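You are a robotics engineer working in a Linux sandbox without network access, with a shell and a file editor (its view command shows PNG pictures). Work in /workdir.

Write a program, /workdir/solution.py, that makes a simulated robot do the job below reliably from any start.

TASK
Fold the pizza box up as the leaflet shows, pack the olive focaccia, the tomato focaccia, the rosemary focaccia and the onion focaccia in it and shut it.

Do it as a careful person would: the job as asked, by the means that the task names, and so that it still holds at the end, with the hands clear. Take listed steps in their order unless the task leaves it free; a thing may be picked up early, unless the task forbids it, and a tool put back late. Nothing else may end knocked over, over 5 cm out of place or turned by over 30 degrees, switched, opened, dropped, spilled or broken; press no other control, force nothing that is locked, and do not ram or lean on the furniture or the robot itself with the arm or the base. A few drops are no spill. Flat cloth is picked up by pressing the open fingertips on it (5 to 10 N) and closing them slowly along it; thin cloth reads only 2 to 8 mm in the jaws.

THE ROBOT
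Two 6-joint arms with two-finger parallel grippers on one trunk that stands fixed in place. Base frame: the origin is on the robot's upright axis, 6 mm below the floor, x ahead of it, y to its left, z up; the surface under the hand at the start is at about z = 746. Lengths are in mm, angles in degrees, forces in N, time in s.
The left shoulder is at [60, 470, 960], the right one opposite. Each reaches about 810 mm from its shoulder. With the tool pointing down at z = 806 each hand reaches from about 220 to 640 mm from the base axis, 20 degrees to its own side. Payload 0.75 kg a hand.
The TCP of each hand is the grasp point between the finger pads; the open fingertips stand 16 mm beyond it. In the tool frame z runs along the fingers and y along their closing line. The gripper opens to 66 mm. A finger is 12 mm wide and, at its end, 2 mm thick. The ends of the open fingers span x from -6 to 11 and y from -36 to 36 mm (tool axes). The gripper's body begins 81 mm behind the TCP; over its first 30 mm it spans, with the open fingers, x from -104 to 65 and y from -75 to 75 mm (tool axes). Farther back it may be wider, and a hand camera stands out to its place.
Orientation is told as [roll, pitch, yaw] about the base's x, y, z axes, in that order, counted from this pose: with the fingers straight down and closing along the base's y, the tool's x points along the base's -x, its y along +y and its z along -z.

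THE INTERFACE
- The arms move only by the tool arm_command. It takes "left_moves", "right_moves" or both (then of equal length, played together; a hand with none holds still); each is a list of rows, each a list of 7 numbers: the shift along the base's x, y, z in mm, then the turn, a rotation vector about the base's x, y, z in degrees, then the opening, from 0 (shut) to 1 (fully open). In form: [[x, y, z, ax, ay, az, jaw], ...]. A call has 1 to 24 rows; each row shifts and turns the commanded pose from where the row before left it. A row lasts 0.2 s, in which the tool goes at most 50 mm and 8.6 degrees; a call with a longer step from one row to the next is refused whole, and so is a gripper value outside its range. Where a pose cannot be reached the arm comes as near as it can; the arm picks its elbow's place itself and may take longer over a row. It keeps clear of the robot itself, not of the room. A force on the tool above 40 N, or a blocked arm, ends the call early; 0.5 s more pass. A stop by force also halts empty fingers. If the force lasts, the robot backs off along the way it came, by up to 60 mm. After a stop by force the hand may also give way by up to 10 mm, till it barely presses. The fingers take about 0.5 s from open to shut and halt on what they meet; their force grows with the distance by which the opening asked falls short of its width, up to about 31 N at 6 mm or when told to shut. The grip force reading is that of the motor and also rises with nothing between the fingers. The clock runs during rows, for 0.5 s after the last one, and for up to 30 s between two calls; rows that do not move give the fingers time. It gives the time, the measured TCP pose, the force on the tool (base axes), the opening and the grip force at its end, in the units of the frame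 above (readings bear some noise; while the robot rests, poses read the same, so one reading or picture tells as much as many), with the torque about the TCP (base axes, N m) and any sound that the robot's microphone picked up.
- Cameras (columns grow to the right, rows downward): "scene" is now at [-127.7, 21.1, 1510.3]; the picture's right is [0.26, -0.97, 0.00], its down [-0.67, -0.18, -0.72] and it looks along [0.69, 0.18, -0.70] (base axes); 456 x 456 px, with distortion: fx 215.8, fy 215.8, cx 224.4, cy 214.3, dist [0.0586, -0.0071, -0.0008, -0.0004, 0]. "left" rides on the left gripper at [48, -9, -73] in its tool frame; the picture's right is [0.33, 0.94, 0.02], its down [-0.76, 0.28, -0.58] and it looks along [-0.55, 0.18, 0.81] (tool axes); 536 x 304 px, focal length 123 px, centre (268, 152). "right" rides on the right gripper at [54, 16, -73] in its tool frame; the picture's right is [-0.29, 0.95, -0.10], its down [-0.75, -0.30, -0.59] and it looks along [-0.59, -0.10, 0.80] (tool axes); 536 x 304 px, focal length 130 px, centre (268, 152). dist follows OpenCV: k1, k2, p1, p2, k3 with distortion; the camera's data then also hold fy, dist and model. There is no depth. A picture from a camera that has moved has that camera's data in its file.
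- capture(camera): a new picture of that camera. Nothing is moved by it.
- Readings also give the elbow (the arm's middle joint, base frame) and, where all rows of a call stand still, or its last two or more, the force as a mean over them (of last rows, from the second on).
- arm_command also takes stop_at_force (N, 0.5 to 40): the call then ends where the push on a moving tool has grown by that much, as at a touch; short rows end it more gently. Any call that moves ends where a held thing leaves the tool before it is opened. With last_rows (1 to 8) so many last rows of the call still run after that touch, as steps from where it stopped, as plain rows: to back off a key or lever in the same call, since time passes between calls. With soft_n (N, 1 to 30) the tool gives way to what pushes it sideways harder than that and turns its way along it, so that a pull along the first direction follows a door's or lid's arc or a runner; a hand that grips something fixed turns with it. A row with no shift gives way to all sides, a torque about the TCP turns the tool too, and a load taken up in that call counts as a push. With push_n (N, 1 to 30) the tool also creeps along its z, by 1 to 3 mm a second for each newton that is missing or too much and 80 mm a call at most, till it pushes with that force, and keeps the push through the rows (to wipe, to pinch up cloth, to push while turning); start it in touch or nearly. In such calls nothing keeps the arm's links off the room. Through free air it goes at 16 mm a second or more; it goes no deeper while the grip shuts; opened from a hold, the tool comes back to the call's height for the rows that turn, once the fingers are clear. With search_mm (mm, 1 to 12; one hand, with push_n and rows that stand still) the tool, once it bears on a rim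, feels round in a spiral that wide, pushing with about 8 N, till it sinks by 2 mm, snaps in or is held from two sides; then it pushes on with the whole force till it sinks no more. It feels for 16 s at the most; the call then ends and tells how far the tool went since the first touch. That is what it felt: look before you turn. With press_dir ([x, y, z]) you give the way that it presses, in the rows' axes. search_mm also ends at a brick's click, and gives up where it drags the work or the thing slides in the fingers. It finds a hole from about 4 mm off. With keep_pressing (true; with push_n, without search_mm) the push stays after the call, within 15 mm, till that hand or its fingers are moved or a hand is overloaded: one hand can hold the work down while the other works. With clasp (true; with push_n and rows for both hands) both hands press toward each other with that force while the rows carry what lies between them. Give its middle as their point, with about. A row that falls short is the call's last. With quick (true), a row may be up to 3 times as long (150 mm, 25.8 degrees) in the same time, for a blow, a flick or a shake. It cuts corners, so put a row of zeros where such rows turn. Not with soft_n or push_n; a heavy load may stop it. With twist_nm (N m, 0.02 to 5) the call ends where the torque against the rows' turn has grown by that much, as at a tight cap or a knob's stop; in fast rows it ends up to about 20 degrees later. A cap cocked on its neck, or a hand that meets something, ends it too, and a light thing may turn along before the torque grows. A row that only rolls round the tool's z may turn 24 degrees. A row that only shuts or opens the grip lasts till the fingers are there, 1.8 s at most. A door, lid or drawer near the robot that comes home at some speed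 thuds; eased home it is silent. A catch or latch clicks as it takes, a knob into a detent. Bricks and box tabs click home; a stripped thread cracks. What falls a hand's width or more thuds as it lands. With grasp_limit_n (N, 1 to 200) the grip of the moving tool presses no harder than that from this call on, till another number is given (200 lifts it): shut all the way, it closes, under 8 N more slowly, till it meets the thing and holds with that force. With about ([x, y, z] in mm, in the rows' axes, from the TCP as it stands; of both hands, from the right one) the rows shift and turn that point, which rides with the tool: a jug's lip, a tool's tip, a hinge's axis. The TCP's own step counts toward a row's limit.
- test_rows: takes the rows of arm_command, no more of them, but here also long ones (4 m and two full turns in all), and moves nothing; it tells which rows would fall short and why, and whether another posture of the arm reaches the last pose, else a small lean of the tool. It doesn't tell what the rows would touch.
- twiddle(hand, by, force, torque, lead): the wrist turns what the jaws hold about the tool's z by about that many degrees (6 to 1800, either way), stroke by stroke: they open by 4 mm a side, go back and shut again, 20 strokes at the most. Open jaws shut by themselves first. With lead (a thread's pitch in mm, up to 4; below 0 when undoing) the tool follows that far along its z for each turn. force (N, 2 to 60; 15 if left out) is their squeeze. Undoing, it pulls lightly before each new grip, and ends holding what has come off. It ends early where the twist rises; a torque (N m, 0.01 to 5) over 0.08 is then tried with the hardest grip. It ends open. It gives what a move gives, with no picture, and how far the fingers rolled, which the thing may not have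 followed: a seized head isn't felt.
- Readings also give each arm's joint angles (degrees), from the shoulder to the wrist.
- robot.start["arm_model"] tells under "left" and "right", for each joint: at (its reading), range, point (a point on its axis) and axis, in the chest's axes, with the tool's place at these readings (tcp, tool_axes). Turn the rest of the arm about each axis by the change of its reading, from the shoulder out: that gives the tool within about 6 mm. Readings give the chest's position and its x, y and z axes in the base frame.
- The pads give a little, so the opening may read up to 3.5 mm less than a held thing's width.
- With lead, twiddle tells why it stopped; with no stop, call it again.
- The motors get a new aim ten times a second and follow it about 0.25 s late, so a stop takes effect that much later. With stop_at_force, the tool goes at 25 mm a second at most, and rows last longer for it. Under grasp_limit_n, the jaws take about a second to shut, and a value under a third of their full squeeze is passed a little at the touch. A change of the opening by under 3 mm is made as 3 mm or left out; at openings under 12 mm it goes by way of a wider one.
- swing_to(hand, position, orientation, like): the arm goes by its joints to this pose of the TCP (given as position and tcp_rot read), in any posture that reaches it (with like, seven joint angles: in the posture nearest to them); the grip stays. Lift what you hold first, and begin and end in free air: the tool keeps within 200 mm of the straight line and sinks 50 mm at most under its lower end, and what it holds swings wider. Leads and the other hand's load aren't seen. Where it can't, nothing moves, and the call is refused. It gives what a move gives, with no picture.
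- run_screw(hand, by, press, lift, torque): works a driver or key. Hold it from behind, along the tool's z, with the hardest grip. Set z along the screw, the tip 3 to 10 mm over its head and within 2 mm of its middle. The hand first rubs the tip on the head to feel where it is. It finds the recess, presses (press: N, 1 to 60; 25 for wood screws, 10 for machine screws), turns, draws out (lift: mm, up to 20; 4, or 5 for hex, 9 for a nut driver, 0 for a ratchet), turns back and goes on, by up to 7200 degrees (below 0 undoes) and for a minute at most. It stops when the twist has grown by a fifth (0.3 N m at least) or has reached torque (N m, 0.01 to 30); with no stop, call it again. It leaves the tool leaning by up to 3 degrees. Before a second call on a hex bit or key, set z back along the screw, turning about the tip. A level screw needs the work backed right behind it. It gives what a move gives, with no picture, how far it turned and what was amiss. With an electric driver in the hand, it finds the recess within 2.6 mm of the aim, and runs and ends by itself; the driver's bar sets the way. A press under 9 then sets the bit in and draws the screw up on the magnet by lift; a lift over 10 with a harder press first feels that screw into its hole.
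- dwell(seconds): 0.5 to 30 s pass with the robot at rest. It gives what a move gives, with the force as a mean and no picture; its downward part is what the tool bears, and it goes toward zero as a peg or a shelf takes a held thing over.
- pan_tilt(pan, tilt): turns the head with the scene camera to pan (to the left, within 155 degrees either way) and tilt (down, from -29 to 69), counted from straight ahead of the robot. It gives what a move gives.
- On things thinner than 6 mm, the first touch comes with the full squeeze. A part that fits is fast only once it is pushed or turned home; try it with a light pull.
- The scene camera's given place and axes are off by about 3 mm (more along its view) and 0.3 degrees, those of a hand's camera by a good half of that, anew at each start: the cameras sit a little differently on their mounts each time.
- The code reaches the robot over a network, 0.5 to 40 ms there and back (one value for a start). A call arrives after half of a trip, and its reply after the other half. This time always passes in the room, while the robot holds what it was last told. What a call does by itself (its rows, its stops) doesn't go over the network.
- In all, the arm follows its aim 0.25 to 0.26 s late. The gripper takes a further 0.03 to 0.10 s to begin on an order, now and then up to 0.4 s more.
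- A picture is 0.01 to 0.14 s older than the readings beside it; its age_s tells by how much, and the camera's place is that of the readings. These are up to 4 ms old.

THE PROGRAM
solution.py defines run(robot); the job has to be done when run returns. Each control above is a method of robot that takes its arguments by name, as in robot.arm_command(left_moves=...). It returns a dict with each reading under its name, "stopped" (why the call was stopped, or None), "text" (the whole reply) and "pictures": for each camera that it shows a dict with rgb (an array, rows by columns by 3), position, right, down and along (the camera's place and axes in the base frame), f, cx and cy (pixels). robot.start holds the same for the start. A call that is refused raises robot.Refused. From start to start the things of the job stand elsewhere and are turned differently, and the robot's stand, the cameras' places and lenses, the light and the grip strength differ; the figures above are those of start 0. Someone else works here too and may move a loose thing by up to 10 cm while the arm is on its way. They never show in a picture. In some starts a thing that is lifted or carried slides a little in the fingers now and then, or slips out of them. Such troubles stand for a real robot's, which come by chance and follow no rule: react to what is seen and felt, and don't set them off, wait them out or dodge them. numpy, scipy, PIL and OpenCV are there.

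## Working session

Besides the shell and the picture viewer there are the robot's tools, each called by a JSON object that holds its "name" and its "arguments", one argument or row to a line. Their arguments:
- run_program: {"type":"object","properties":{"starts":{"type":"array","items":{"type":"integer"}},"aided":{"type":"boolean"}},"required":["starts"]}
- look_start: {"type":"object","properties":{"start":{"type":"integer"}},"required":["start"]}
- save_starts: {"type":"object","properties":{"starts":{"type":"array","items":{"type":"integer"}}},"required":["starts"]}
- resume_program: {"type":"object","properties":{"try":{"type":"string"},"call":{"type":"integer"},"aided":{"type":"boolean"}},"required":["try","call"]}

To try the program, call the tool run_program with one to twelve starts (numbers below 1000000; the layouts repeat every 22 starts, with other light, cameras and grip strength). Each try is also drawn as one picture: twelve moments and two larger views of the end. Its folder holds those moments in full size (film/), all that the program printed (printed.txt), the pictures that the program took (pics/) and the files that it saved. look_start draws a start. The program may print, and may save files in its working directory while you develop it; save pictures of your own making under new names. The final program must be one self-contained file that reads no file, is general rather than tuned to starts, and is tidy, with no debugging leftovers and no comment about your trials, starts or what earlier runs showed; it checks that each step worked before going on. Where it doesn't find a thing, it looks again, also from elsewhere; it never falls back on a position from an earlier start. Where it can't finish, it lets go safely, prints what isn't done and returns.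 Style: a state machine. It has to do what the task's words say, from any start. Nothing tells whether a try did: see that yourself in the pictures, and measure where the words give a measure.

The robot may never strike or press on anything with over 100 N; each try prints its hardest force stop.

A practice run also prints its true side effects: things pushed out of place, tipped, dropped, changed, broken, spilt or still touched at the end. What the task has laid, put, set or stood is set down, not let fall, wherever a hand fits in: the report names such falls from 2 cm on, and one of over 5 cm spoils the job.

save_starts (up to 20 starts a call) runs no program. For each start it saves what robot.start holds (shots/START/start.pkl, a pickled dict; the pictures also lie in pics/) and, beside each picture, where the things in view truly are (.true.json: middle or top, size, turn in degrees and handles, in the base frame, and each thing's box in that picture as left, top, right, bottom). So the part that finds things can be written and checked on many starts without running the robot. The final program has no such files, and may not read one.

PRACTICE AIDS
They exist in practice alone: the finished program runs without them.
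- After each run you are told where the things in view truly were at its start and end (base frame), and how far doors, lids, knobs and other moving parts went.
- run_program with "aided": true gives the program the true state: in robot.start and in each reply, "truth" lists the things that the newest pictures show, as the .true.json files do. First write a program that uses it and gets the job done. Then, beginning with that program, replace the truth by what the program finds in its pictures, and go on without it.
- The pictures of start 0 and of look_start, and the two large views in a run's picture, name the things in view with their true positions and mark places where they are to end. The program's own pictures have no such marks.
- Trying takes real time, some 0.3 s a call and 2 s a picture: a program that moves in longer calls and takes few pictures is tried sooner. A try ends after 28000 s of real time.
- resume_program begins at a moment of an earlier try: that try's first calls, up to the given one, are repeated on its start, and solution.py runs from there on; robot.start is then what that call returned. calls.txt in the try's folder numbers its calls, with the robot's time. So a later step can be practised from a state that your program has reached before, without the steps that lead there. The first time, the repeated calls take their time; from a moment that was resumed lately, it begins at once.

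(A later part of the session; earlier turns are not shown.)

```bash
cd /workdir && cat src/j_skills.py
```

```text
# ---------------------------------------------------------------- working the card

def digging(R):
    """Cost of pressing with the shut fingers tilted so far sideways that the lower tip digs into the card and sticks."""
    return 3000 * excess(abs(R[..., 2, 1]) - sind(38))


class Folder(Worker):
    """Holds, shifts, folds, packs and shuts the box."""

    def land(self, hand, pose, jaw, clear=60.0):
        """Comes down on a surface expected at pose; returns the force reading from before the touch."""
        arms, arm = self.arms, self.arms[hand]
        self.approach(hand, raised(pose, clear), jaw)
        arms.reach(hand, raised(pose, 16), speed=18)
        idle, lag, depth = arm.force, min(0, arm.lag()[2]), np.clip(8 / arm.stiffness()[2, 2], 1.8, 3)
        for drop in [16 + depth] + 5 * [depth + 1]:
            arms.nudge(hand, -drop * EZ, speed=4)
            if lag - arm.lag()[2] > depth:
                note('landed', hand, dz=arm.tip()[2] - apply(pose, TIP)[2])
                return idle
        raise Trouble(f"the {hand} hand found nothing under it")

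    def pressing_pose(self, hand, spots, avoid, places=()):
        """The easiest way to put the shut fingertips on one of the spots of the box and to stay there as it goes to places."""
        spots = np.array([[*spot, CARD / 2] for spot in spots])
        walls = self.box.balls()
        walls = walls[walls[:, 2] > self.box.pose[2, 3] + 12]
        options = []
        for rank, spot in enumerate(spots):
            R, costs = attitudes(hand, apply(self.box.pose, spot))
            poses = np.array([tip_at(apply(place, spot), R) for place in (self.box.pose, *places)])
            costs += self.crowding(hand, poses, 0, avoid).max(0) + 2 * excess(14 - gap(hull(hand, poses[0], 0), walls))
            costs += digging(R) + 3 * rank
            options.append((costs.min(), poses[0, costs.argmin()]))
        return min(options, key=lambda option: option[0])[1]

    def propping_pose(self, side, avoid):
        """The easiest way to press the left fingertips on the base so that their flank keeps a side from tipping in."""
        out = PANELS[side].out
        R, costs = attitudes("left", apply(self.box.pose, 85 * out))
        flanks = apply(frame(self.box.pose[:3, :3].T @ R), FINGERS)
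        overhang = np.where(flanks[..., 2] < SIDE_HEIGHT - 2, flanks @ out, 0).max(1)
        poses = tip_at(apply(self.box.pose, (107 - overhang[:, None]) * out + 32 * EY + CARD / 2 * EZ), R)
        costs += 4 * excess(abs(overhang - 30) - 13) + cramp(gap(hull("left", poses)[:, 14:], self.box.balls()))
        return poses[(costs + digging(R) + self.crowding("left", poses, 0, avoid)).argmin()]

    def hold(self, hand, pose, force):
        """Presses the box on the table."""
        arms, idle = self.arms, self.land(hand, pose, 0, 70)
        arms.move(hand, raised(arms[hand].pose, -1), push=-force * EZ)
        arms.bear(hand, -force * EZ, idle)
        note('held', hand)

    def let_go(self, *hands, up=70.0):
        arms = self.arms
        arms.play({h: arms.steps(h, [raised(arms[h].pose, height) for height in (2, up)], push=ZERO, speed=12) for h in hands})
        self.busy -= set(hands)

    def withdraw(self):
        """Takes the load off both hands, opens them and backs them out of the work one after the other."""
        arms = self.arms
        arms.play({h: arms.steps(h, [arms[h].pose], push=ZERO) for h in SIDE})
        for hand in SIDE:
            arm = arms[hand]
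            if hand in self.busy:
                self.busy.remove(hand)
                arms.move(hand, jaw=min(1, arm.width / OPENING + 0.25))
                arms.move(hand, drawn_back(arm.goal, 50), raised(drawn_back(arm.goal, 70), 30), speed=8)

    def shifting_path(self, target):
        """Places of the box on its way to a target, round the things in between."""
        shares = np.linspace(0, 1, 9)
        straight = np.array([blend(self.box.pose, target, s) for s in shares])
        bows = np.array(list(itertools.product((0, -25, -50, -80, 25), (0, 25, 50, -25), [0])))
        paths = frame(p=bows[:, None] * np.sin(np.pi * shares)[:, None]) @ straight
        rims = apply(paths, apply(inverse(self.box.pose), self.box.balls()[:, :3]))
        costs = cramp(self.room.gap(np.insert(rims, 3, 5, -1))) + excess(BODY_FRONT + 10 - rims[..., 0].min(-1))
        return paths[(costs.max(1) + np.linalg.norm(bows, axis=1) / 5).argmin(), 1:]

    def shove(self, path):
        """Moves the fingertips of both hands in step, so that the blank under them passes through a row of places."""
        arms = self.arms
        tracks = {h: apply(np.array([self.box.pose, *path]) @ inverse(self.box.pose) @ arms[h].goal, TIP) for h in SIDE}
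        far = max(np.linalg.norm(np.diff(track, axis=0), axis=1).sum() for track in tracks.values())
        shares, knots = np.linspace(0, 1, int(far / 9) + 3)[1:], np.linspace(0, 1, len(path) + 1)
        arms.play({h: [(tip_at(place, arms[h].goal[:3, :3]), 0.0, arms[h].push) for place in interp1d(knots, track, axis=0)(shares)]
                   for h, track in tracks.items()})
        self.box = Box(path[-1], self.box.angle)

    def drag(self, target):
        """Slides the flat blank over the table with a fingertip of each hand on it."""
        arms = self.arms
        spots = {"right": [(0, -110), (-50, -110), (-50, -160)], "left": [(0, 190), (0, 240), (-50, 200), (50, 240)]}
        for hand in spots:
            avoid = self.other_arm(hand)[:None if self.busy else 0]
            self.land(hand, self.pressing_pose(hand, spots[hand], avoid, [target]), 0, 70)
            arms.move(hand, raised(arms[hand].pose, -5), push=-4 * EZ)
        self.shove(self.shifting_path(target))
        self.box = self.glance(SIDE)
        with contextlib.suppress(Trouble):
            self.shove(target[None])
        self.let_go(*SIDE)

    def hold_front(self):
        """Takes the finished front wall between the right fingers."""
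        if "right" not in self.busy:
            grip = self.easiest("right", [front_grip(self.box, lean) for lean in GRIP_LEANS], lambda pose: [pose])
            self.approach("right", drawn_back(grip, 55), 0.6)
            self.arms.reach("right", grip, speed=15)
            self.arms.move("right", jaw=0)
            if not 5 < self.arms["right"].width < 14:
                raise Trouble("the front wall is not between the fingers")
            self.arms.move("right", push=-8 * EZ)

    def release_front(self):
        if "right" in self.busy:
            self.arms.move("right", self.arms["right"].pose, jaw=0.5, push=ZERO)
            self.let_go("right")

    def slide(self, target):
        """Slides the box over the table by a standing side."""
        self.release_front()
        arms, box = self.arms, self.box
        moves, options = self.shifting_path(target) @ inverse(box.pose), []
        ends = [end for name, end in ENDS.items() if box.angle[f"{name} side"] > 60]
        for hand, end, along, pitch, lean, flip in itertools.product(SIDE, ends, (-35, 0, 35), (0, 15, 30), (6, -6), (0, 180)):
            grip = side_grip(box, end, along, -SIDE[hand] * pitch, lean) @ frame(rz(flip))
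            cost = effort(self.room, hand, np.array([grip, *moves @ grip]), 0.7) + cramp(gap(hull(hand, grip)[14:], box.balls()))
            options.append((cost + pitch / 15 + abs(along) / 30 - lean / 3 + abs(joints_for(hand, grip)[5]) / 60, hand, grip))
        _, hand, grip = min(options, key=lambda option: option[0])
        self.park(OTHER[hand])
        self.approach(hand, raised(grip, 50), 0.7)
        arms.reach(hand, grip, speed=15)
        arms.pinch(hand)
        note('side grip', hand, cost=_)
        arms.reach(hand, *moves @ arms[hand].pose, speed=12)
        self.box = Box(target, box.angle)
        arms.move(hand, jaw=0.6)
        self.let_go(hand)

    def pry(self, name, top=50):
        """Presses a pad against the edge of a flat side and takes it up by friction, so that it stays off the table.

        Returns the crease as it was felt, and the angle reached."""
        arms, box, arm, holder = self.arms, self.box, self.arms["left"], self.arms["right"]
        out, crease, length = PANELS[name].out, PANELS[name].crease + PRYING_SPOT, SIDE_HEIGHT
        lifting = 156 * CREASE_MOMENT / length
        squeeze, held = 3 * lifting, holder.push

        def felt():
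            return apply(inverse(box.pose), arm.tip(prying_tool(name)[1]))

        def go(place, push, speed=3):
            arms.play({"left": arms.steps("left", [prying_pose(box, name, place)], push=box.way(push), speed=speed),
                       "right": arms.steps("right", [], push=held + box.way(-0.7 * (push @ out) * out))})

        self.land("left", prying_pose(box, name, crease + (length + 10) * out - CARD / 2 * EZ), 1)
        crease[2] = felt()[2]
        for before, height in ((12, 5), (9, 2.6), (6.5, 1.4), (3.5, 0.8)):
            go(crease + (length + before) * out + height * EZ, ZERO, 2)
            note(f'glide {(felt()-crease)@out-length:.1f} {felt()[2]-crease[2]:.1f}', 'left')
            if 5 < before < 10:
                arm.learn()
        anchor = holder.tip()
        for share in (0.4, 0.5, 0.6, 0.7, 0.8):
            reach = (felt() - crease) @ out
            go(crease + reach * out, -share * squeeze * out - EZ)
            note(f'glide {(felt()-crease)@out-length:.1f} {felt()[2]-crease[2]:.1f}', 'left')
            if share > 0.4 and reach - (felt() - crease) @ out < 0.7:
                break
        go(crease + (felt() - crease) @ out * out, -squeeze * out - EZ)
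        crease[:2] = (felt() - length * out)[:2]
        note(f'edge {felt()[2]-crease[2]:.1f}', 'left', crease=crease)
        lead, radius, reached = 1.5, length, 0.0
        for angle in np.array([0.15, 0.4, 0.7, 1]) * top:
            ray, across = out * cosd(angle) + EZ * sind(angle), EZ * cosd(angle) - out * sind(angle)
            go(crease + radius * ray + lead * across, lifting * min(1, angle / 16) * across - squeeze * ray, length / 16)
            off = felt() - crease
            note(f'pry {angle:.0f} {off@ray-length:.0f},{off@across:.0f}', 'left')
            if np.hypot(off @ out, off[2]) < length - 14 or box.way(ray) @ arm.force < 0.3 * squeeze:
                break
            reached = atan2d(off[2], off @ out)
            lead, radius = np.clip(lead - 0.6 * off @ across, -3, 8), min(radius, off @ ray + 3)
        go(crease + (length + 12) * out + (off[2] + 8) * EZ, ZERO, 7)
        return crease + CARD / 2 * EZ + (holder.tip() - anchor) @ box.way(out) * out, reached

    def fold_side(self, name, over=152):
        arms, box, out = self.arms, self.box, PANELS[name].out
        crease, start = PANELS[name].crease + PRYING_SPOT, box.angle[name] - 3
        work = np.vstack([sweep("left", [side_stroke(box, name, crease, a)[0] for a in (46, 90, over)]),
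                          [[*apply(box.pose, 90 * out + [0, y, 20]), 10] for y in (-90, -125)]])
        self.hold("right", self.pressing_pose("right", [(-45 * out[0], -96), (-22 * out[0], -104), (0, -112)], work), 27)
        if start < 12:
            crease, reached = self.pry(name)
            note(f'reached {reached:.0f}', 'right')
            if reached < 28:
                raise Trouble(f"the finger slipped off the {name}")
            start = 0.6 * reached - 8
        stroke = functools.partial(side_stroke, box, name, crease)
        outside = frame(p=box.way(12 * out)) @ stroke(start)[0]
        if "left" not in self.busy:
            self.approach("left", raised(outside, 60), 1)
        arms.move("left", outside, speed=8)
        angles = [start] + [a for a in (50, 70, 90, 112, 134, over, over) if a > start]
        arms.follow("left", [[stroke(t) for t in (a, (a + b) / 2, b)] for a, b in zip(angles, angles[1:])])
        arms.wait(3)
        back = [stroke(t)[0] for t in (over, 120, 100, 82, 66)]
        arms.move("left", *back, raised(back[-1], 25), push=ZERO, speed=7)
        self.let_go(*SIDE)

    def ear_stroke(self, hand, name):
        """Maps the angle of an ear to the easiest pose of the hand that pushes it."""
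        avoid = self.other_arm(hand)[:None if OTHER[hand] in self.busy else 0]
        options, costs = attitudes(hand, apply(self.box.pose, PANELS[name].crease))
        poses = np.array([[ear_pose(self.box, name, R, *at) for at in ((0, 14), (90, 0), (155, 0))] for R in options])
        return functools.partial(ear_pose, self.box, name, options[(costs + self.crowding(hand, poses, 0, avoid).max(1)).argmin()])

    def fold_ear(self, hand, name, over):
        arms, pose_at, start = self.arms, self.ear_stroke(hand, name), self.box.angle[name]
        self.approach(hand, raised(pose_at(start, 14), 45), 0)
        arms.reach(hand, pose_at(start, 14), speed=15)
        arms.move(hand, *map(pose_at, np.linspace(start, over, 12)), speed=7)
        arms.settle(hand, tries=1)
        arms.wait(3)
        note('ear', hand, peek=1)
        arms.move(hand, *map(pose_at, np.linspace(over, 75, 6)), raised(pose_at(75), 45), speed=10)
        self.busy.remove(hand)

    def fold_front_ear(self, name):
        work = sweep("right", map(self.ear_stroke("right", name), (0, 60, 155)))
        self.hold("left", self.propping_pose(PANELS[name].parent, work), 19)
        self.fold_ear("right", name, 156)
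        self.let_go("left")

    def fold_back_ear(self, name):
        self.hold_front()
        self.fold_ear("left", name, 168)

    def crease_front(self, _, top=72):
        arms = self.arms
        poses = np.array([[tipping_stroke(self.box, end, angle)[0] for angle in (0, top)] for end in (1, -1)])
        costs = effort(self.room, "left", poses) + lid_cramp(self.box.pose, poses[:, 1])
        stroke = functools.partial(tipping_stroke, self.box, 1 if costs[0] < costs[1] + 3 else -1)
        self.hold("right", self.pressing_pose("right", [(0, -99)], sweep("left", [stroke(0)[0], stroke(top)[0]])), 19)
        self.approach("left", raised(stroke(0)[0], 50), 1)
        arms.reach("left", stroke(0)[0], speed=15)
        arms.pinch("left", 18)
        note('grip', 'left')
        arms.follow("left", legs(stroke, np.linspace(0, top, 4)), 8, 4)
        arms.wait(2)
        note('top', 'right', peek=1)
        arms.move("right", arms["right"].pose, push=-6 * EZ)
        arms.move("left", *[stroke(a)[0] for a in np.linspace(top, 0.6 * top - 6, 4)], push=ZERO, speed=10)
        self.let_go("right", up=30)
        arms.nudge("right", self.box.way([0, -60, 110]))
        arms.move("left", *[stroke(a)[0] for a in np.linspace(0.6 * top - 6, 0, 4)], speed=10)
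        arms.move("left", jaw=1, grasp_limit_n=200)
        self.let_go("left")

    def hook_inner(self, _, low=10, top=135):
        """Bends the top crease while the front wall is pinned down, so that no other crease gives way."""
        arms, box, front = self.arms, self.box, self.box.angle["front"]
        start = front + box.angle["top"] + box.angle["inner"]
        lean = self.easiest("right", GRIP_LEANS, lambda lean: [hooking_stroke(box, lean, low, slope)[0] for slope in (start, top)])
< truncated lines 268-273 >
...ox.way(-14 * ray_at(low + 90)), speed=3),
                   "right": arms.chain("right", [stroke(start + 18)], 3)})
        note('pinned', 'left', peek=1)
        arms.follow("right", legs(stroke, np.linspace(start + 18, top, 4)), most=6,
                    after=lambda: arms.move("left", push=box.way(-12 * ray_at(low + 90))))
        arms.wait(3)
        note('hook', 'right', peek=1)
        arms.move("right", *[stroke(slope)[0] for slope in (110, 85, 65)], push=ZERO, speed=10)
        arms.play({h: arms.steps(h, [drawn_back(raised(arms[h].pose, 20), 55)], push=ZERO, speed=12) for h in SIDE})
        self.busy.clear()

    def roll_inner(self, _, upright=84):
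        arms, box, start = self.arms, self.box, self.box.angle["front"]
        if arms.heard_click:
            return
        leans = self.easiest("right", ROLL_LEANS, functools.partial(rolling_poses, box))
        stroke, before = functools.partial(rolling_stroke, box, leans), rolling_poses(box, leans)[0]
        work = sweep("right", [stroke(upright, slope)[0] for slope in (0, 235)])
        self.hold("left", self.pressing_pose("left", [(0, 35), (-30, 40), (0, 50)], work), 18)
        self.approach("right", drawn_back(before, 60), 1)
        arms.reach("right", before, speed=15)
        arms.follow("right", legs(stroke, np.linspace(start, upright, 4)), most=6)
        for slopes in ([122, 122, 150, 168, 182, 135], [135, 165, 186, 205, 222, 238]):
            arms.follow("right", legs(functools.partial(stroke, upright), slopes), most=7)
        self.latch_front(leans[0])
        arms.move("right", front_grip(box, leans[0]), push=-4 * EZ)
        self.let_go("left")
        self.release_front()

    def latch_front(self, lean):
        """Squeezes the rolled wall while lifting its tabs over the base, then strokes them down into their slots."""
        arms, arm = self.arms, self.arms["right"]
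        arms.follow("right", [[(front_grip(self.box, lean, 28, 0, height), 28 / OPENING, -4 * EZ)] for height in (13, 8)], 3, 7)
        for rock in (3, -6, 10, -6, 13, -7) + 6 * (16, -8):
            arms.move("right", front_grip(self.box, lean, min(arm.width, 20), rock, 8), jaw=0, push=ZERO, speed=3)
            note('rock', 'right', peek=1)
            if arms.heard_click:
                return
        raise Trouble("the tabs did not click into their slots")

    def raise_back(self, _):
        self.hold_front()
        arms, grip, pose_at = self.arms, self.arms["right"].goal, functools.partial(raising_pose, self.box)
        nod = about(turn(self.box.way(13 * EX)), apply(self.box.pose, PANELS["front"].crease))
        self.approach("left", frame(p=self.box.way(45 * EY)) @ drawn_back(pose_at(8), 45), 1)
        arms.move("right", nod @ grip, push=-3 * EZ, speed=3)
        note('nod', 'right', peek=1)
        arms.reach("left", pose_at(8), speed=15)
        arms.move("right", grip, push=-8 * EZ, speed=3)
        arms.move("left", *map(pose_at, np.linspace(8, 103, 12)), speed=18)
        arms.wait(2)
        note('up', 'left', peek=1)
        arms.move("left", *map(pose_at, np.linspace(103, 40, 8)), drawn_back(pose_at(40), 50), speed=18)
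        self.busy.remove("left")

    def twist_rim(self, name, over=124):
        """Grips a wing or the flap and turns it over."""
        arms, start, grip = self.arms, self.box.angle[name], functools.partial(twisting_pose, self.box, name)
        self.approach("left", drawn_back(grip(start), 70), 1)
        arms.reach("left", grip(start), speed=20)
        arms.pinch("left")
        note('pinch', 'left')
        arms.move("left", *map(grip, np.linspace(start, over, 9)), speed=10)
        arms.wait(3)
        note('twisted', 'left', peek=1)
        arms.move("left", *map(grip, np.linspace(over, 72, 4)), speed=10)
        arms.move("left", jaw=0.3)
        arms.move("left", drawn_back(grip(72), 70))
        self.busy.remove("left")

    def flatten_wing(self, name):
        """Squeezes a standing wing flat against the lid, so that it springs back only to upright."""
        arms, jaws = self.arms, functools.partial(flattening_pose, self.box, name)
        astride = jaws(30, 14, below=7)
        entry = [drawn_back(jaws(30, 14, below=below), back) for below, back in ((19, 100), (15, 65), (8, 35))]
        self.approach("left", entry[0], 1)
        arms.reach("left", *entry, astride, jaws(41, 30), speed=12)
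        arms.move("left", jaws(41, 63), speed=6)
        for twist, inward, jaw in ((33, 60, 0.55), (24, 54, 0.28), (6, 46, 0)):
            arms.move("left", jaws(twist, inward, jaw), jaw=jaw, speed=4)
            note('squeeze', 'left')
        arms.wait(3)
        note('flat', 'left', peek=1)
        flat = arms["left"].width < 14
        arms.move("left", jaws(20, 40), jaw=1, speed=8)
        arms.move("left", astride, *entry[::-1], speed=20)
        self.busy.remove("left")
        if not flat:
            raise Trouble(f"the {name} did not fold flat")

    def fold_wing(self, name):
        self.hold_front()
        if self.box.angle[name] < 55:
            self.twist_rim(name)
            self.box = self.box.folded({name: 69})
        self.flatten_wing(name)

    def fold_flap(self, _):
        self.hold_front()
        self.twist_rim("flap")

    def grips(self, piece, slot):
        """The easiest grip on a focaccia, and the pose that then sets it in its slot."""
        picks = [(piece_grip(piece @ frame(rz(end)), pitch, roll), pitch, abs(roll) / 1.5 + abs(pitch) / 10)
                 for end in (0, 180) for pitch in range(-15, 26, 5) for roll in (0, 6, -6, 12, -12)]
        poses, pitches, costs = map(np.array, zip(*picks))
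        leans = np.array(slot_pitches(slot))
        drops = np.array([piece_grip(slot_pose(self.box, slot), lean) for lean in leans])
        total = (costs + unease("right", poses))[:, None] + unease("right", drops) + (pitches[:, None] - leans) ** 2 / 25
        pick, drop = np.unravel_index(total.argmin(), total.shape)
        note('grips', pitch=pitches[pick], lean=leans[drop], cost=total.min())
        return poses[pick], raised(drops[drop], 15 * abs(sind(pitches[pick] - leans[drop])))

    def sight(self, piece):
        """Finds a focaccia again in a new view; returns its pose and how far its corners lie from where they were expected."""
        near = [pose for pose, _ in self.pieces_near(piece[:3, 3], 140) if apart(pose, piece) < 32]
        if not near:
            raise Trouble("a focaccia is no longer where it was")
        twins = near[0] @ frame(rz([0, 180]))
        misses = np.linalg.norm(apply(twins - piece, CORNERS * PIECE / 2)[..., :2], axis=-1).max(1)
        note('piece', piece=twins[0], moved=misses.min())
        return twins[misses.argmin()], misses.min()

    def close_in(self, piece, slot):
        """Comes down over a focaccia until two close views agree; returns the poses that grip it and set it in its slot."""
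        for _ in range(4):
            grip, drop = self.grips(piece, slot)
            hold = inverse(piece) @ grip
            self.travel("right", raised(grip, 85), 0.92)
            piece, miss = self.sight(piece)
            if miss < 20:
                self.arms.reach("right", raised(piece @ hold, 60), raised(piece @ hold, 34), speed=12)
                piece, miss = self.sight(piece)
                if miss < 10:
                    return piece @ hold, drop
        raise Trouble("the views of a focaccia do not agree")

    def pick_up(self, grip):
        """Grips a focaccia gently, easing the fingertips off the board if they drag; returns the pose that sets it back."""
        arms, arm = self.arms, self.arms["right"]
        self.busy.add("right")
        arms.reach("right", raised(grip, 26), speed=8)
        arms.reach("right", grip, speed=8)
        back = arm.pose
        arms.move("right", jaw=0, grasp_limit_n=3.5)
        for _ in range(6):
            arms.wait(0.7)
            if arm.width < 1.1 * PIECE[1]:
                break
            arms.nudge("right", 3 * EZ)
        note('GRASP', 'right')
        self.check_load()
        return back

    def check_load(self):
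        if not 31 < self.arms["right"].width < 52:
            raise Trouble("the focaccia is not between the fingers")

    def set_down(self, pose):
        """Carries the focaccia to where the hand is in a pose, and leaves it there."""
        arms, arm = self.arms, self.arms["right"]
        arms.move("right", raised(arm.goal, 70), speed=12)
        self.check_load()
        self.travel("right", raised(pose, 70), below=12)
        arms.reach("right", raised(pose, 26), speed=12)
        self.check_load()
        arms.reach("right", pose, speed=6)
        note('SET', 'right')
        arms.move("right", jaw=(arm.width + 9) / OPENING)
        arms.move("right", drawn_back(pose, 25), raised(drawn_back(pose, 25), 50), speed=10, grasp_limit_n=200)
        self.busy.remove("right")

    def take_stock(self):
        """Looks into the box. Returns the slots in which a focaccia is seen, and the focaccias that lie in the way."""
        seen, strays = set(), []
        for piece, _ in self.pieces_under(self.box.pose[:3, 3]):
            place = apply(inverse(self.box.pose), piece[:3, 3])[:2]
            slot = min(SLOTS, key=lambda slot: np.linalg.norm(slot - place))
            if slot in self.filled or (np.abs(place) > np.abs(slot) - 8).all():
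                seen.add(slot)
            else:
                strays.append(piece)
        return seen, strays

    def topping_side(self, foot):
        """Looks at one face of a focaccia that stands on edge; returns the direction in which its topping faces."""
        middle = apply(foot, PIECE[1] / 2 * EZ)
        R, costs = attitudes("right", middle)
        views = viewing_pose(middle, R, 200)
        slants = unit(apply(views, CAMERA) - middle) @ foot[:3, 1]
        best = (costs + self.crowding("right", views, 1, self.box.balls()) + 80 * excess(0.6 - abs(slants))).argmin()
        self.travel("right", views[best], 1, below=30)
        face = foot @ frame(rx(-90 * np.sign(slants[best])), PIECE[1] / 2 * EZ)
        return face[:3, 2] if is_topped(self.shoot("right"), face) else -face[:3, 2]

    def tip_over(self, foot):
        """Nudges a focaccia that stands on edge with a rising stroke, so that it comes to lie with its topping up."""
        out, spot = self.topping_side(foot), apply(foot, 36 * EZ)
        if self.room.inland[cell_of(spot - 55 * out)] < 0:
            raise Trouble("a focaccia stands too near the table's edge to be tipped over")
        R, costs = attitudes("right", spot)
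        strokes = np.stack([tip_at(spot + distance * (out - 0.36 * EZ), R) for distance in (29, -22)], 1)
        start, end = strokes[(costs + effort(self.room, "right", strokes, 0) + 40 * excess(R[..., 2] @ out)).argmin()]
        self.travel("right", raised(start, 60), 0, below=30)
        self.arms.reach("right", start, speed=12)
        self.arms.move("right", end, speed=3)
        self.arms.move("right", raised(end, 50))

    def lay_flat(self, spots):
        """Looks at the spots for a focaccia that stands on edge and tips it over; tells whether there was one."""
        for spot in spots:
            foot = self.upright_under(spot, 270)
            foot = foot if foot is None else self.upright_under(foot[:3, 3], 120)
            if foot is not None:
                note('foot', foot=foot)
                self.tip_over(foot)
                return True
        return False

    def next_piece(self):
        """The pose of the focaccia beside the box whose kind is next in turn, or None if none is found."""
        wanted, spots = list(HUES.values())[min(len(self.filled), len(HUES) - 1):], self.room.search_spots()
        pieces = self.gather(len(wanted), spots)
        for _ in range(3):
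            if len(pieces) >= len(wanted) or not self.lay_flat(spots):
                break
            pieces = self.gather(len(wanted), spots)
        if not pieces:
            return None
        note(f'hues {[(100*p.hue).astype(int).tolist() for p in pieces]}')
        return pieces[linear_sum_assignment(cdist(wanted, [piece.hue for piece in pieces], "sqeuclidean"))[1][0]].pose

    def pack(self, _):
        self.release_front()
        for _ in range(2 * len(SLOTS)):
            seen, strays = self.take_stock()
            note(f'PACKED {len(seen)}/{len(self.filled)} {len(strays)}', food=1)
            slot = min(SLOTS, key=lambda slot: (slot in self.filled, slot in seen))
            if slot in self.filled & seen:
                return
            piece = strays[0] if strays else self.next_piece()
            if piece is None:
                break
            grip, drop = self.close_in(piece, slot)
            back = self.pick_up(grip)
            try:
                self.set_down(drop)
            except Trouble:
                self.check_load()
                self.set_down(back)
                raise
            self.filled.add(slot)
        if len(self.filled | seen) < len(SLOTS):
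            raise Trouble("a focaccia was not found")

    def shut_lid(self, _):
        self.release_front()
        arms, box, start = self.arms, self.box, self.box.angle["back"] + self.box.angle["lid"] - 5
        fence, stroke = functools.partial(fence_pose, box), functools.partial(closing_stroke, box)

        def check_lid():
            if np.linalg.norm(arms["left"].force) > 22:
                raise Trouble("the lid is caught on its way")

        def lead(slopes, speed):
            arms.follow("left", legs(stroke, slopes), speed, 4, check_lid)

        self.approach("right", fence(-101.5, -43, 85, 52), 0.4)
        arms.reach("right", fence(-101.5, -43, 46, 52), speed=12)
        arms.move("right", fence(-101.5, -43, 43, 52))
        arms.pinch("right")
        arms.move("right", push=-12 * EZ)
        self.approach("left", drawn_back(stroke(start)[0], 55), 1)
        arms.reach("left", stroke(start)[0], speed=15)
        lead([start, 60, 90, 110, 124, 136], 10)
        arms.move("right", jaw=0.3, push=ZERO)
        arms.move("right", fence(-101.5, -80, 62, 52), fence(-90, -108, 62, 52), fence(-20, -105, 40), fence(-20, -93, 36), jaw=1, speed=15)
        lead([136, 148, 162], 5)
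        arms.reach("right", fence(-20, -108, 44), fence(-20, -108, 74), fence(-20, -98, 73), speed=8)
        tuck = [[(fence(-20, y, z), 1.0, box.way(load * EY))] for y, z, load in ((-84, 68, 3), (-70, 62, 6), (-70, 62, 6))]
        arms.follow("right", tuck, 3, 6)
        lead([162, 170], 4)
        arms.move("right", fence(-20, -100, 62), fence(-20, -100, 40), fence(-20, -92, 36), push=ZERO, speed=10)
        lead([170, 176, 181], 4)
        arms.move("left", push=box.way([0, -3, -16]))
        note('pressed', 'left', peek=1)
        arms.wait(5)
        self.let_go("left", up=110)
        arms.move("right", fence(-20, -105, 40))
        self.let_go("right")
```

```bash
cd /workdir && cat src/a_head.py src/c_arms.py
```

```text
"""Folds a pizza box from its flat blank, packs four focaccias in it and shuts it."""
import collections
import contextlib
import enum
import functools
import itertools
import re

import cv2
import numpy as np
from scipy.interpolate import interp1d
from scipy.ndimage import distance_transform_edt, map_coordinates
from scipy.optimize import linear_sum_assignment
from scipy.spatial.distance import cdist
from scipy.spatial.transform import Rotation


class Trouble(Exception):
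    """A step could not be carried out."""


# ---------------------------------------------------------------- geometry

EX, EY, EZ = np.eye(3)
ZERO = np.zeros(3)


def sind(a):
    return np.sin(np.radians(a))


def cosd(a):
    return np.cos(np.radians(a))


def acosd(c):
    return np.degrees(np.arccos(np.clip(c, -1, 1)))


def atan2d(y, x):
    return np.degrees(np.arctan2(y, x))


def excess(a):
    return np.maximum(a, 0)


def unit(v):
    v = np.asarray(v, float)
    return v / (np.linalg.norm(v, axis=-1, keepdims=True) + 1e-12)


def axis_turn(axis, angle):
    R = np.zeros(np.shape(angle) + (3, 3))
    i, j = (axis + 1) % 3, (axis + 2) % 3
    R[..., axis, axis] = 1
    R[..., i, i] = R[..., j, j] = cosd(angle)
    R[..., j, i] = sind(angle)
    R[..., i, j] = -R[..., j, i]
    return R


rx, ry, rz = (functools.partial(axis_turn, axis) for axis in range(3))


def turn(vector):
    """Rotation matrix of a rotation vector in degrees."""
    return cv2.Rodrigues(np.radians(np.asarray(vector, float)))[0]


def turn_vector(R):
    return Rotation.from_matrix(R).as_rotvec(degrees=True)


def frame(R=np.eye(3), p=(0, 0, 0)):
    T = np.zeros(np.broadcast_shapes(np.shape(R)[:-2], np.shape(p)[:-1]) + (4, 4))
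    T[..., :3, :3], T[..., :3, 3], T[..., 3, 3] = R, p, 1
    return T


def inverse(T):
    return frame(T[:3, :3].T, -T[:3, :3].T @ T[:3, 3])


def apply(T, points):
    """Takes a point or an array of points along with a motion, or a list of points with each of many motions."""
    shift = T[..., :3, 3] if np.ndim(points) == 1 else T[..., None, :3, 3]
    return np.asarray(points, float) @ np.swapaxes(T[..., :3, :3], -1, -2) + shift


def apart(A, B):
    return np.linalg.norm((A - B)[:3, 3])


def about(R, point):
    """The rigid motion that turns by R about a point."""
    return frame(R, np.asarray(point, float) - R @ point)


def blend(A, B, s, point=(0, 0, 0)):
    """The pose a share s of the way from A to B; the given tool point goes straight."""
    R = turn(s * turn_vector(B[:3, :3] @ A[:3, :3].T)) @ A[:3, :3]
    return frame(R, (1 - s) * apply(A, point) + s * apply(B, point) - R @ point)


# ---------------------------------------------------------------- moving the arms

JOINT_FRICTION = np.array([0.34, 0.72, 0.52, 0.15, 0.15, 0.3])
JOINT_STIFFNESS = np.array([1.25, 4.8, 3.7, 1.2, 2.0, 0.4])


def sag(q):
    """How far each soft joint must be led to bear the arm's weight."""
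    level = sind(q[1] + q[2])
    return np.array([0, -0.9 * sind(q[1] + 11) - 0.6 * level, -0.55 * level, 0, 0, 0])


class Arm:
    """What is known of one arm: readings, their errors and the pose last commanded."""

    def __init__(self, hand, reply):
        self.hand = hand
        self.zero, self.sense, self.bias = np.zeros((3, 6))
        self.jaw = 1.0
        self.push = np.zeros(3)
        self.read(reply)
        self.command = self.goal = self.reading
        self.aim = self.ordered = self.q_before = self.q

    def read(self, reply):
        h = self.hand
        R = Rotation.from_euler("xyz", reply[h + "_tcp_rot"], degrees=True).as_matrix() @ DOWN
        self.reading = frame(R, reply[h + "_position"])
        self.q = np.delete(reply[h + "_joint angles"], 2)
        exact = joints_for(h, self.reading)
        if np.abs(exact - self.q).max() < 2:
            self.q = exact
        self.force = np.array(reply.get(h + "_mean force", reply[h + "_force"]), float)
        self.width = reply[h + "_grip_width"]

    @property
    def pose(self):
        """Best estimate of where the tool truly is."""
        return forward(self.hand, self.q + self.zero)

    def tip(self, point=TIP):
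        return apply(self.pose, point)

    def lag(self):
        return apply(self.goal, TIP) - self.tip()

    def balls(self):
        """Balls that cover the whole arm."""
        balls = hull(self.hand, self.pose, self.width / OPENING)
        return np.vstack([balls, np.linspace(balls[-6] + [0, 0, 0, 14], [*shoulder(self.hand), 50], 7)])

    def levers(self, q):
        """How the fingertips move with each joint, in metres a radian."""
        here = apply(forward(self.hand, q), TIP)
        return np.array([apply(forward(self.hand, q + d), TIP) - here for d in 0.0573 * np.eye(6)])

    def strain(self, q):
        """How far each soft joint must be led to bear the arm and exert self.push."""
        return sag(q) + (self.levers(q) @ self.push / JOINT_STIFFNESS if self.push.any() else 0.0)

    def stiffness(self):
        """Newtons at the fingertips for each millimetre that they are held off their command."""
        levers = self.levers(self.q)
        return np.linalg.inv(17.45 * levers.T @ (levers / JOINT_STIFFNESS[:, None]))

    def row_to(self, goal, jaw, push):
        """The row that takes the tool to a true pose, leading each joint by its friction."""
        q, self.push = joints_for(self.hand, goal) - self.zero, push
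        self.sense = np.clip(self.sense + (q - self.aim) / 0.12, -1, 1)
        self.ordered = q + self.bias + JOINT_FRICTION * self.sense + self.strain(q)
        command = forward(self.hand, self.ordered)
        shift = command[:3, 3] - self.command[:3, 3]
        spin = turn_vector(command[:3, :3] @ self.command[:3, :3].T)
        share = min(1.0, 49 / (np.linalg.norm(shift) + 1e-9), 8.5 / (np.linalg.norm(spin) + 1e-9))
        self.command = frame(turn(share * spin) @ self.command[:3, :3], self.command[:3, 3] + share * shift)
        self.aim, self.goal, self.jaw = q, goal, jaw
        return [float(v) for v in (*(share * shift), *(share * spin), np.clip(jaw, 0, 1))]

    def learn(self):
        """In free air, splits each joint's lag behind its command into friction and sag."""
        lag = self.ordered - self.q - self.strain(self.q)
        sliding = self.sense * (self.q - self.q_before) > 0.12
        held = np.clip(self.bias, lag - JOINT_FRICTION, lag + JOINT_FRICTION)
        self.bias += 0.6 * (np.where(sliding, lag - JOINT_FRICTION * np.sign(self.sense), held) - self.bias)
        self.sense = np.clip((lag - self.bias) / JOINT_FRICTION, -1, 1)
        self.aim = self.q.copy()


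class Arms:
    """Moves both arms along paths of true poses."""

    def __init__(self, robot):
        self.robot = robot
        self.arm = {h: Arm(h, robot.start) for h in SIDE}
        self.heard_click = False

    def __getitem__(self, hand):
        return self.arm[hand]

    def balls(self):
        return np.vstack([arm.balls() for arm in self.arm.values()])

    def take(self, reply):
        for arm in self.arm.values():
            arm.read(reply)
        self.heard_click |= "click" in str(reply.get("heard"))
        return reply

    def chain(self, hand, marks, speed=30.0):
        """Cuts a path through marks of (pose, jaw, push) into rows; speed is in mm a row."""
        arm = self.arm[hand]
        rows = [(arm.goal, arm.jaw, arm.push)]
        for pose, jaw, push in marks:
            last, last_jaw, last_push = rows[-1]
            far = apart(pose, last) / speed
            spin = np.linalg.norm(turn_vector(pose[:3, :3] @ last[:3, :3].T)) / min(6.5, 1.5 + speed / 2)
            n = int(np.ceil(max(1, far, spin, 3 * abs(jaw - last_jaw), np.linalg.norm(push - last_push) / 3)))
            rows += [(blend(last, pose, s, TIP), last_jaw + s * (jaw - last_jaw), last_push + s * (push - last_push))
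                     for s in np.arange(1, n + 1) / n]
        return rows[1:]

    def steps(self, hand, poses, jaw=None, push=None, speed=30.0):
        arm = self.arm[hand]
        jaw = arm.jaw if jaw is None else jaw
        push = arm.push if push is None else np.asarray(push, float)
        return self.chain(hand, [(pose, jaw, push) for pose in poses or [arm.goal]], speed)

    def play(self, plans, **options):
        """Plays the steps of one or both hands together; goes on where a call ends early for a harmless reason."""
        count = max(len(p) for p in plans.values())
        plans = {h: p + p[-1:] * (count - len(p)) for h, p in plans.items()}
        for h, plan in plans.items():
            self.arm[h].q_before = self.arm[h].q
            if joint_margin(h, np.array([step[0] for step in plan])).min() < -15:
                raise Trouble(f"a path of the {h} hand is out of reach")
        done = 0
        while done < count:
            rows = {h + "_moves": [self.arm[h].row_to(*s) for s in p[done:done + 24]] for h, p in plans.items()}
            reply = self.take(self.robot.arm_command(**rows, **options))
            short = [int(re.search(r"\d+", str(remark))[0]) for key, remark in reply.items() if "out of reach" in key]
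            if reply["stopped"]:
                plans = {h: plans.get(h, [(arm.goal, arm.jaw, arm.push)] * count) for h, arm in self.arm.items()}
                self.anchor(*SIDE)
                slip = re.search(r"row (\d+) \((\w+) hand.*left the tool", reply["stopped"])
                if not slip or self.arm[slip[2]].width < EMPTY:
                    raise Trouble(reply["stopped"])
                done = min(done + int(slip[1]), count - 1)
            elif short:
                self.anchor(*plans)
                done += min(short)
                if any(apart(self.arm[h].pose, plan[done - 1][0]) > 25 for h, plan in plans.items()):
                    raise Trouble("a hand fell short of its goal")
            else:
                done += 24

    def move(self, hand, *poses, jaw=None, push=None, speed=30.0, **options):
        self.play({hand: self.steps(hand, poses, jaw, push, speed)}, **options)

    def follow(self, hand, legs, speed=5.0, most=10.0, after=None):
        """Follows legs of (pose, jaw, expected load), pushing harder where the tool falls behind; calls after for each."""
        arm, extra = self.arm[hand], np.zeros(3)
        for leg in legs:
            self.play({hand: self.chain(hand, [(pose, jaw, load + extra) for pose, jaw, load in leg], speed)})
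            extra += 0.6 * arm.stiffness() @ arm.lag()
            extra *= min(1.0, most / (np.linalg.norm(extra) + 1e-9))
            note(extra, hand, peek=1)
            if after:
                after()

    def bear(self, hand, force, idle):
        """With the fingertips stuck on something, trims the push until the reading matches."""
        arm = self.arm[hand]
        for _ in range(2):
            missing = force + arm.force - idle
            if np.linalg.norm(missing) < 3.5:
                break
            self.move(hand, push=arm.push + 0.8 * missing)

    def settle(self, hand, within=1.5, tries=2):
        """In free air, corrects the command until the tool rests at its goal."""
        arm = self.arm[hand]
        for _ in range(tries):
            if np.linalg.norm(arm.lag()) < within:
                break
            arm.learn()
            self.move(hand, arm.goal)

    def reach(self, hand, *poses, within=1.5, **how):
        """Moves through free air and settles at the last pose."""
        plan = self.steps(hand, poses, **how)
        before = plan[-2][0] if len(plan) > 1 else self.arm[hand].goal
        end, *rest = plan[-1]
        self.play({hand: plan[:-1] + [(blend(before, end, s), *rest) for s in (0.6, 0.88, 1.0)]})
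        self.settle(hand, within)

    def anchor(self, *hands):
        """Tells hands outright to stay where they are, so that the poses from which rows count are known."""
        for hand in hands:
            arm = self.arm[hand]
            arm.push, arm.ordered = ZERO, arm.q + sag(arm.q)
            arm.command = forward(hand, arm.ordered)
            angles = Rotation.from_matrix(arm.command[:3, :3] @ DOWN).as_euler("xyz", degrees=True)
            with contextlib.suppress(self.robot.Refused):
                self.take(self.robot.swing_to(hand=hand, position=arm.command[:3, 3].tolist(), orientation=angles.tolist(),
                                              like=np.insert(arm.ordered, 2, 0).tolist()))
            arm.goal = arm.pose

    def pinch(self, hand, force=200):
        self.move(hand, jaw=0, grasp_limit_n=force)
        if self.arm[hand].width < EMPTY:
            raise Trouble(f"the {hand} hand missed the card")

    def nudge(self, hand, offset, **how):
        self.move(hand, frame(p=offset) @ self.arm[hand].goal, **how)

    def wait(self, seconds):
        self.take(self.robot.dwell(seconds=seconds))
```

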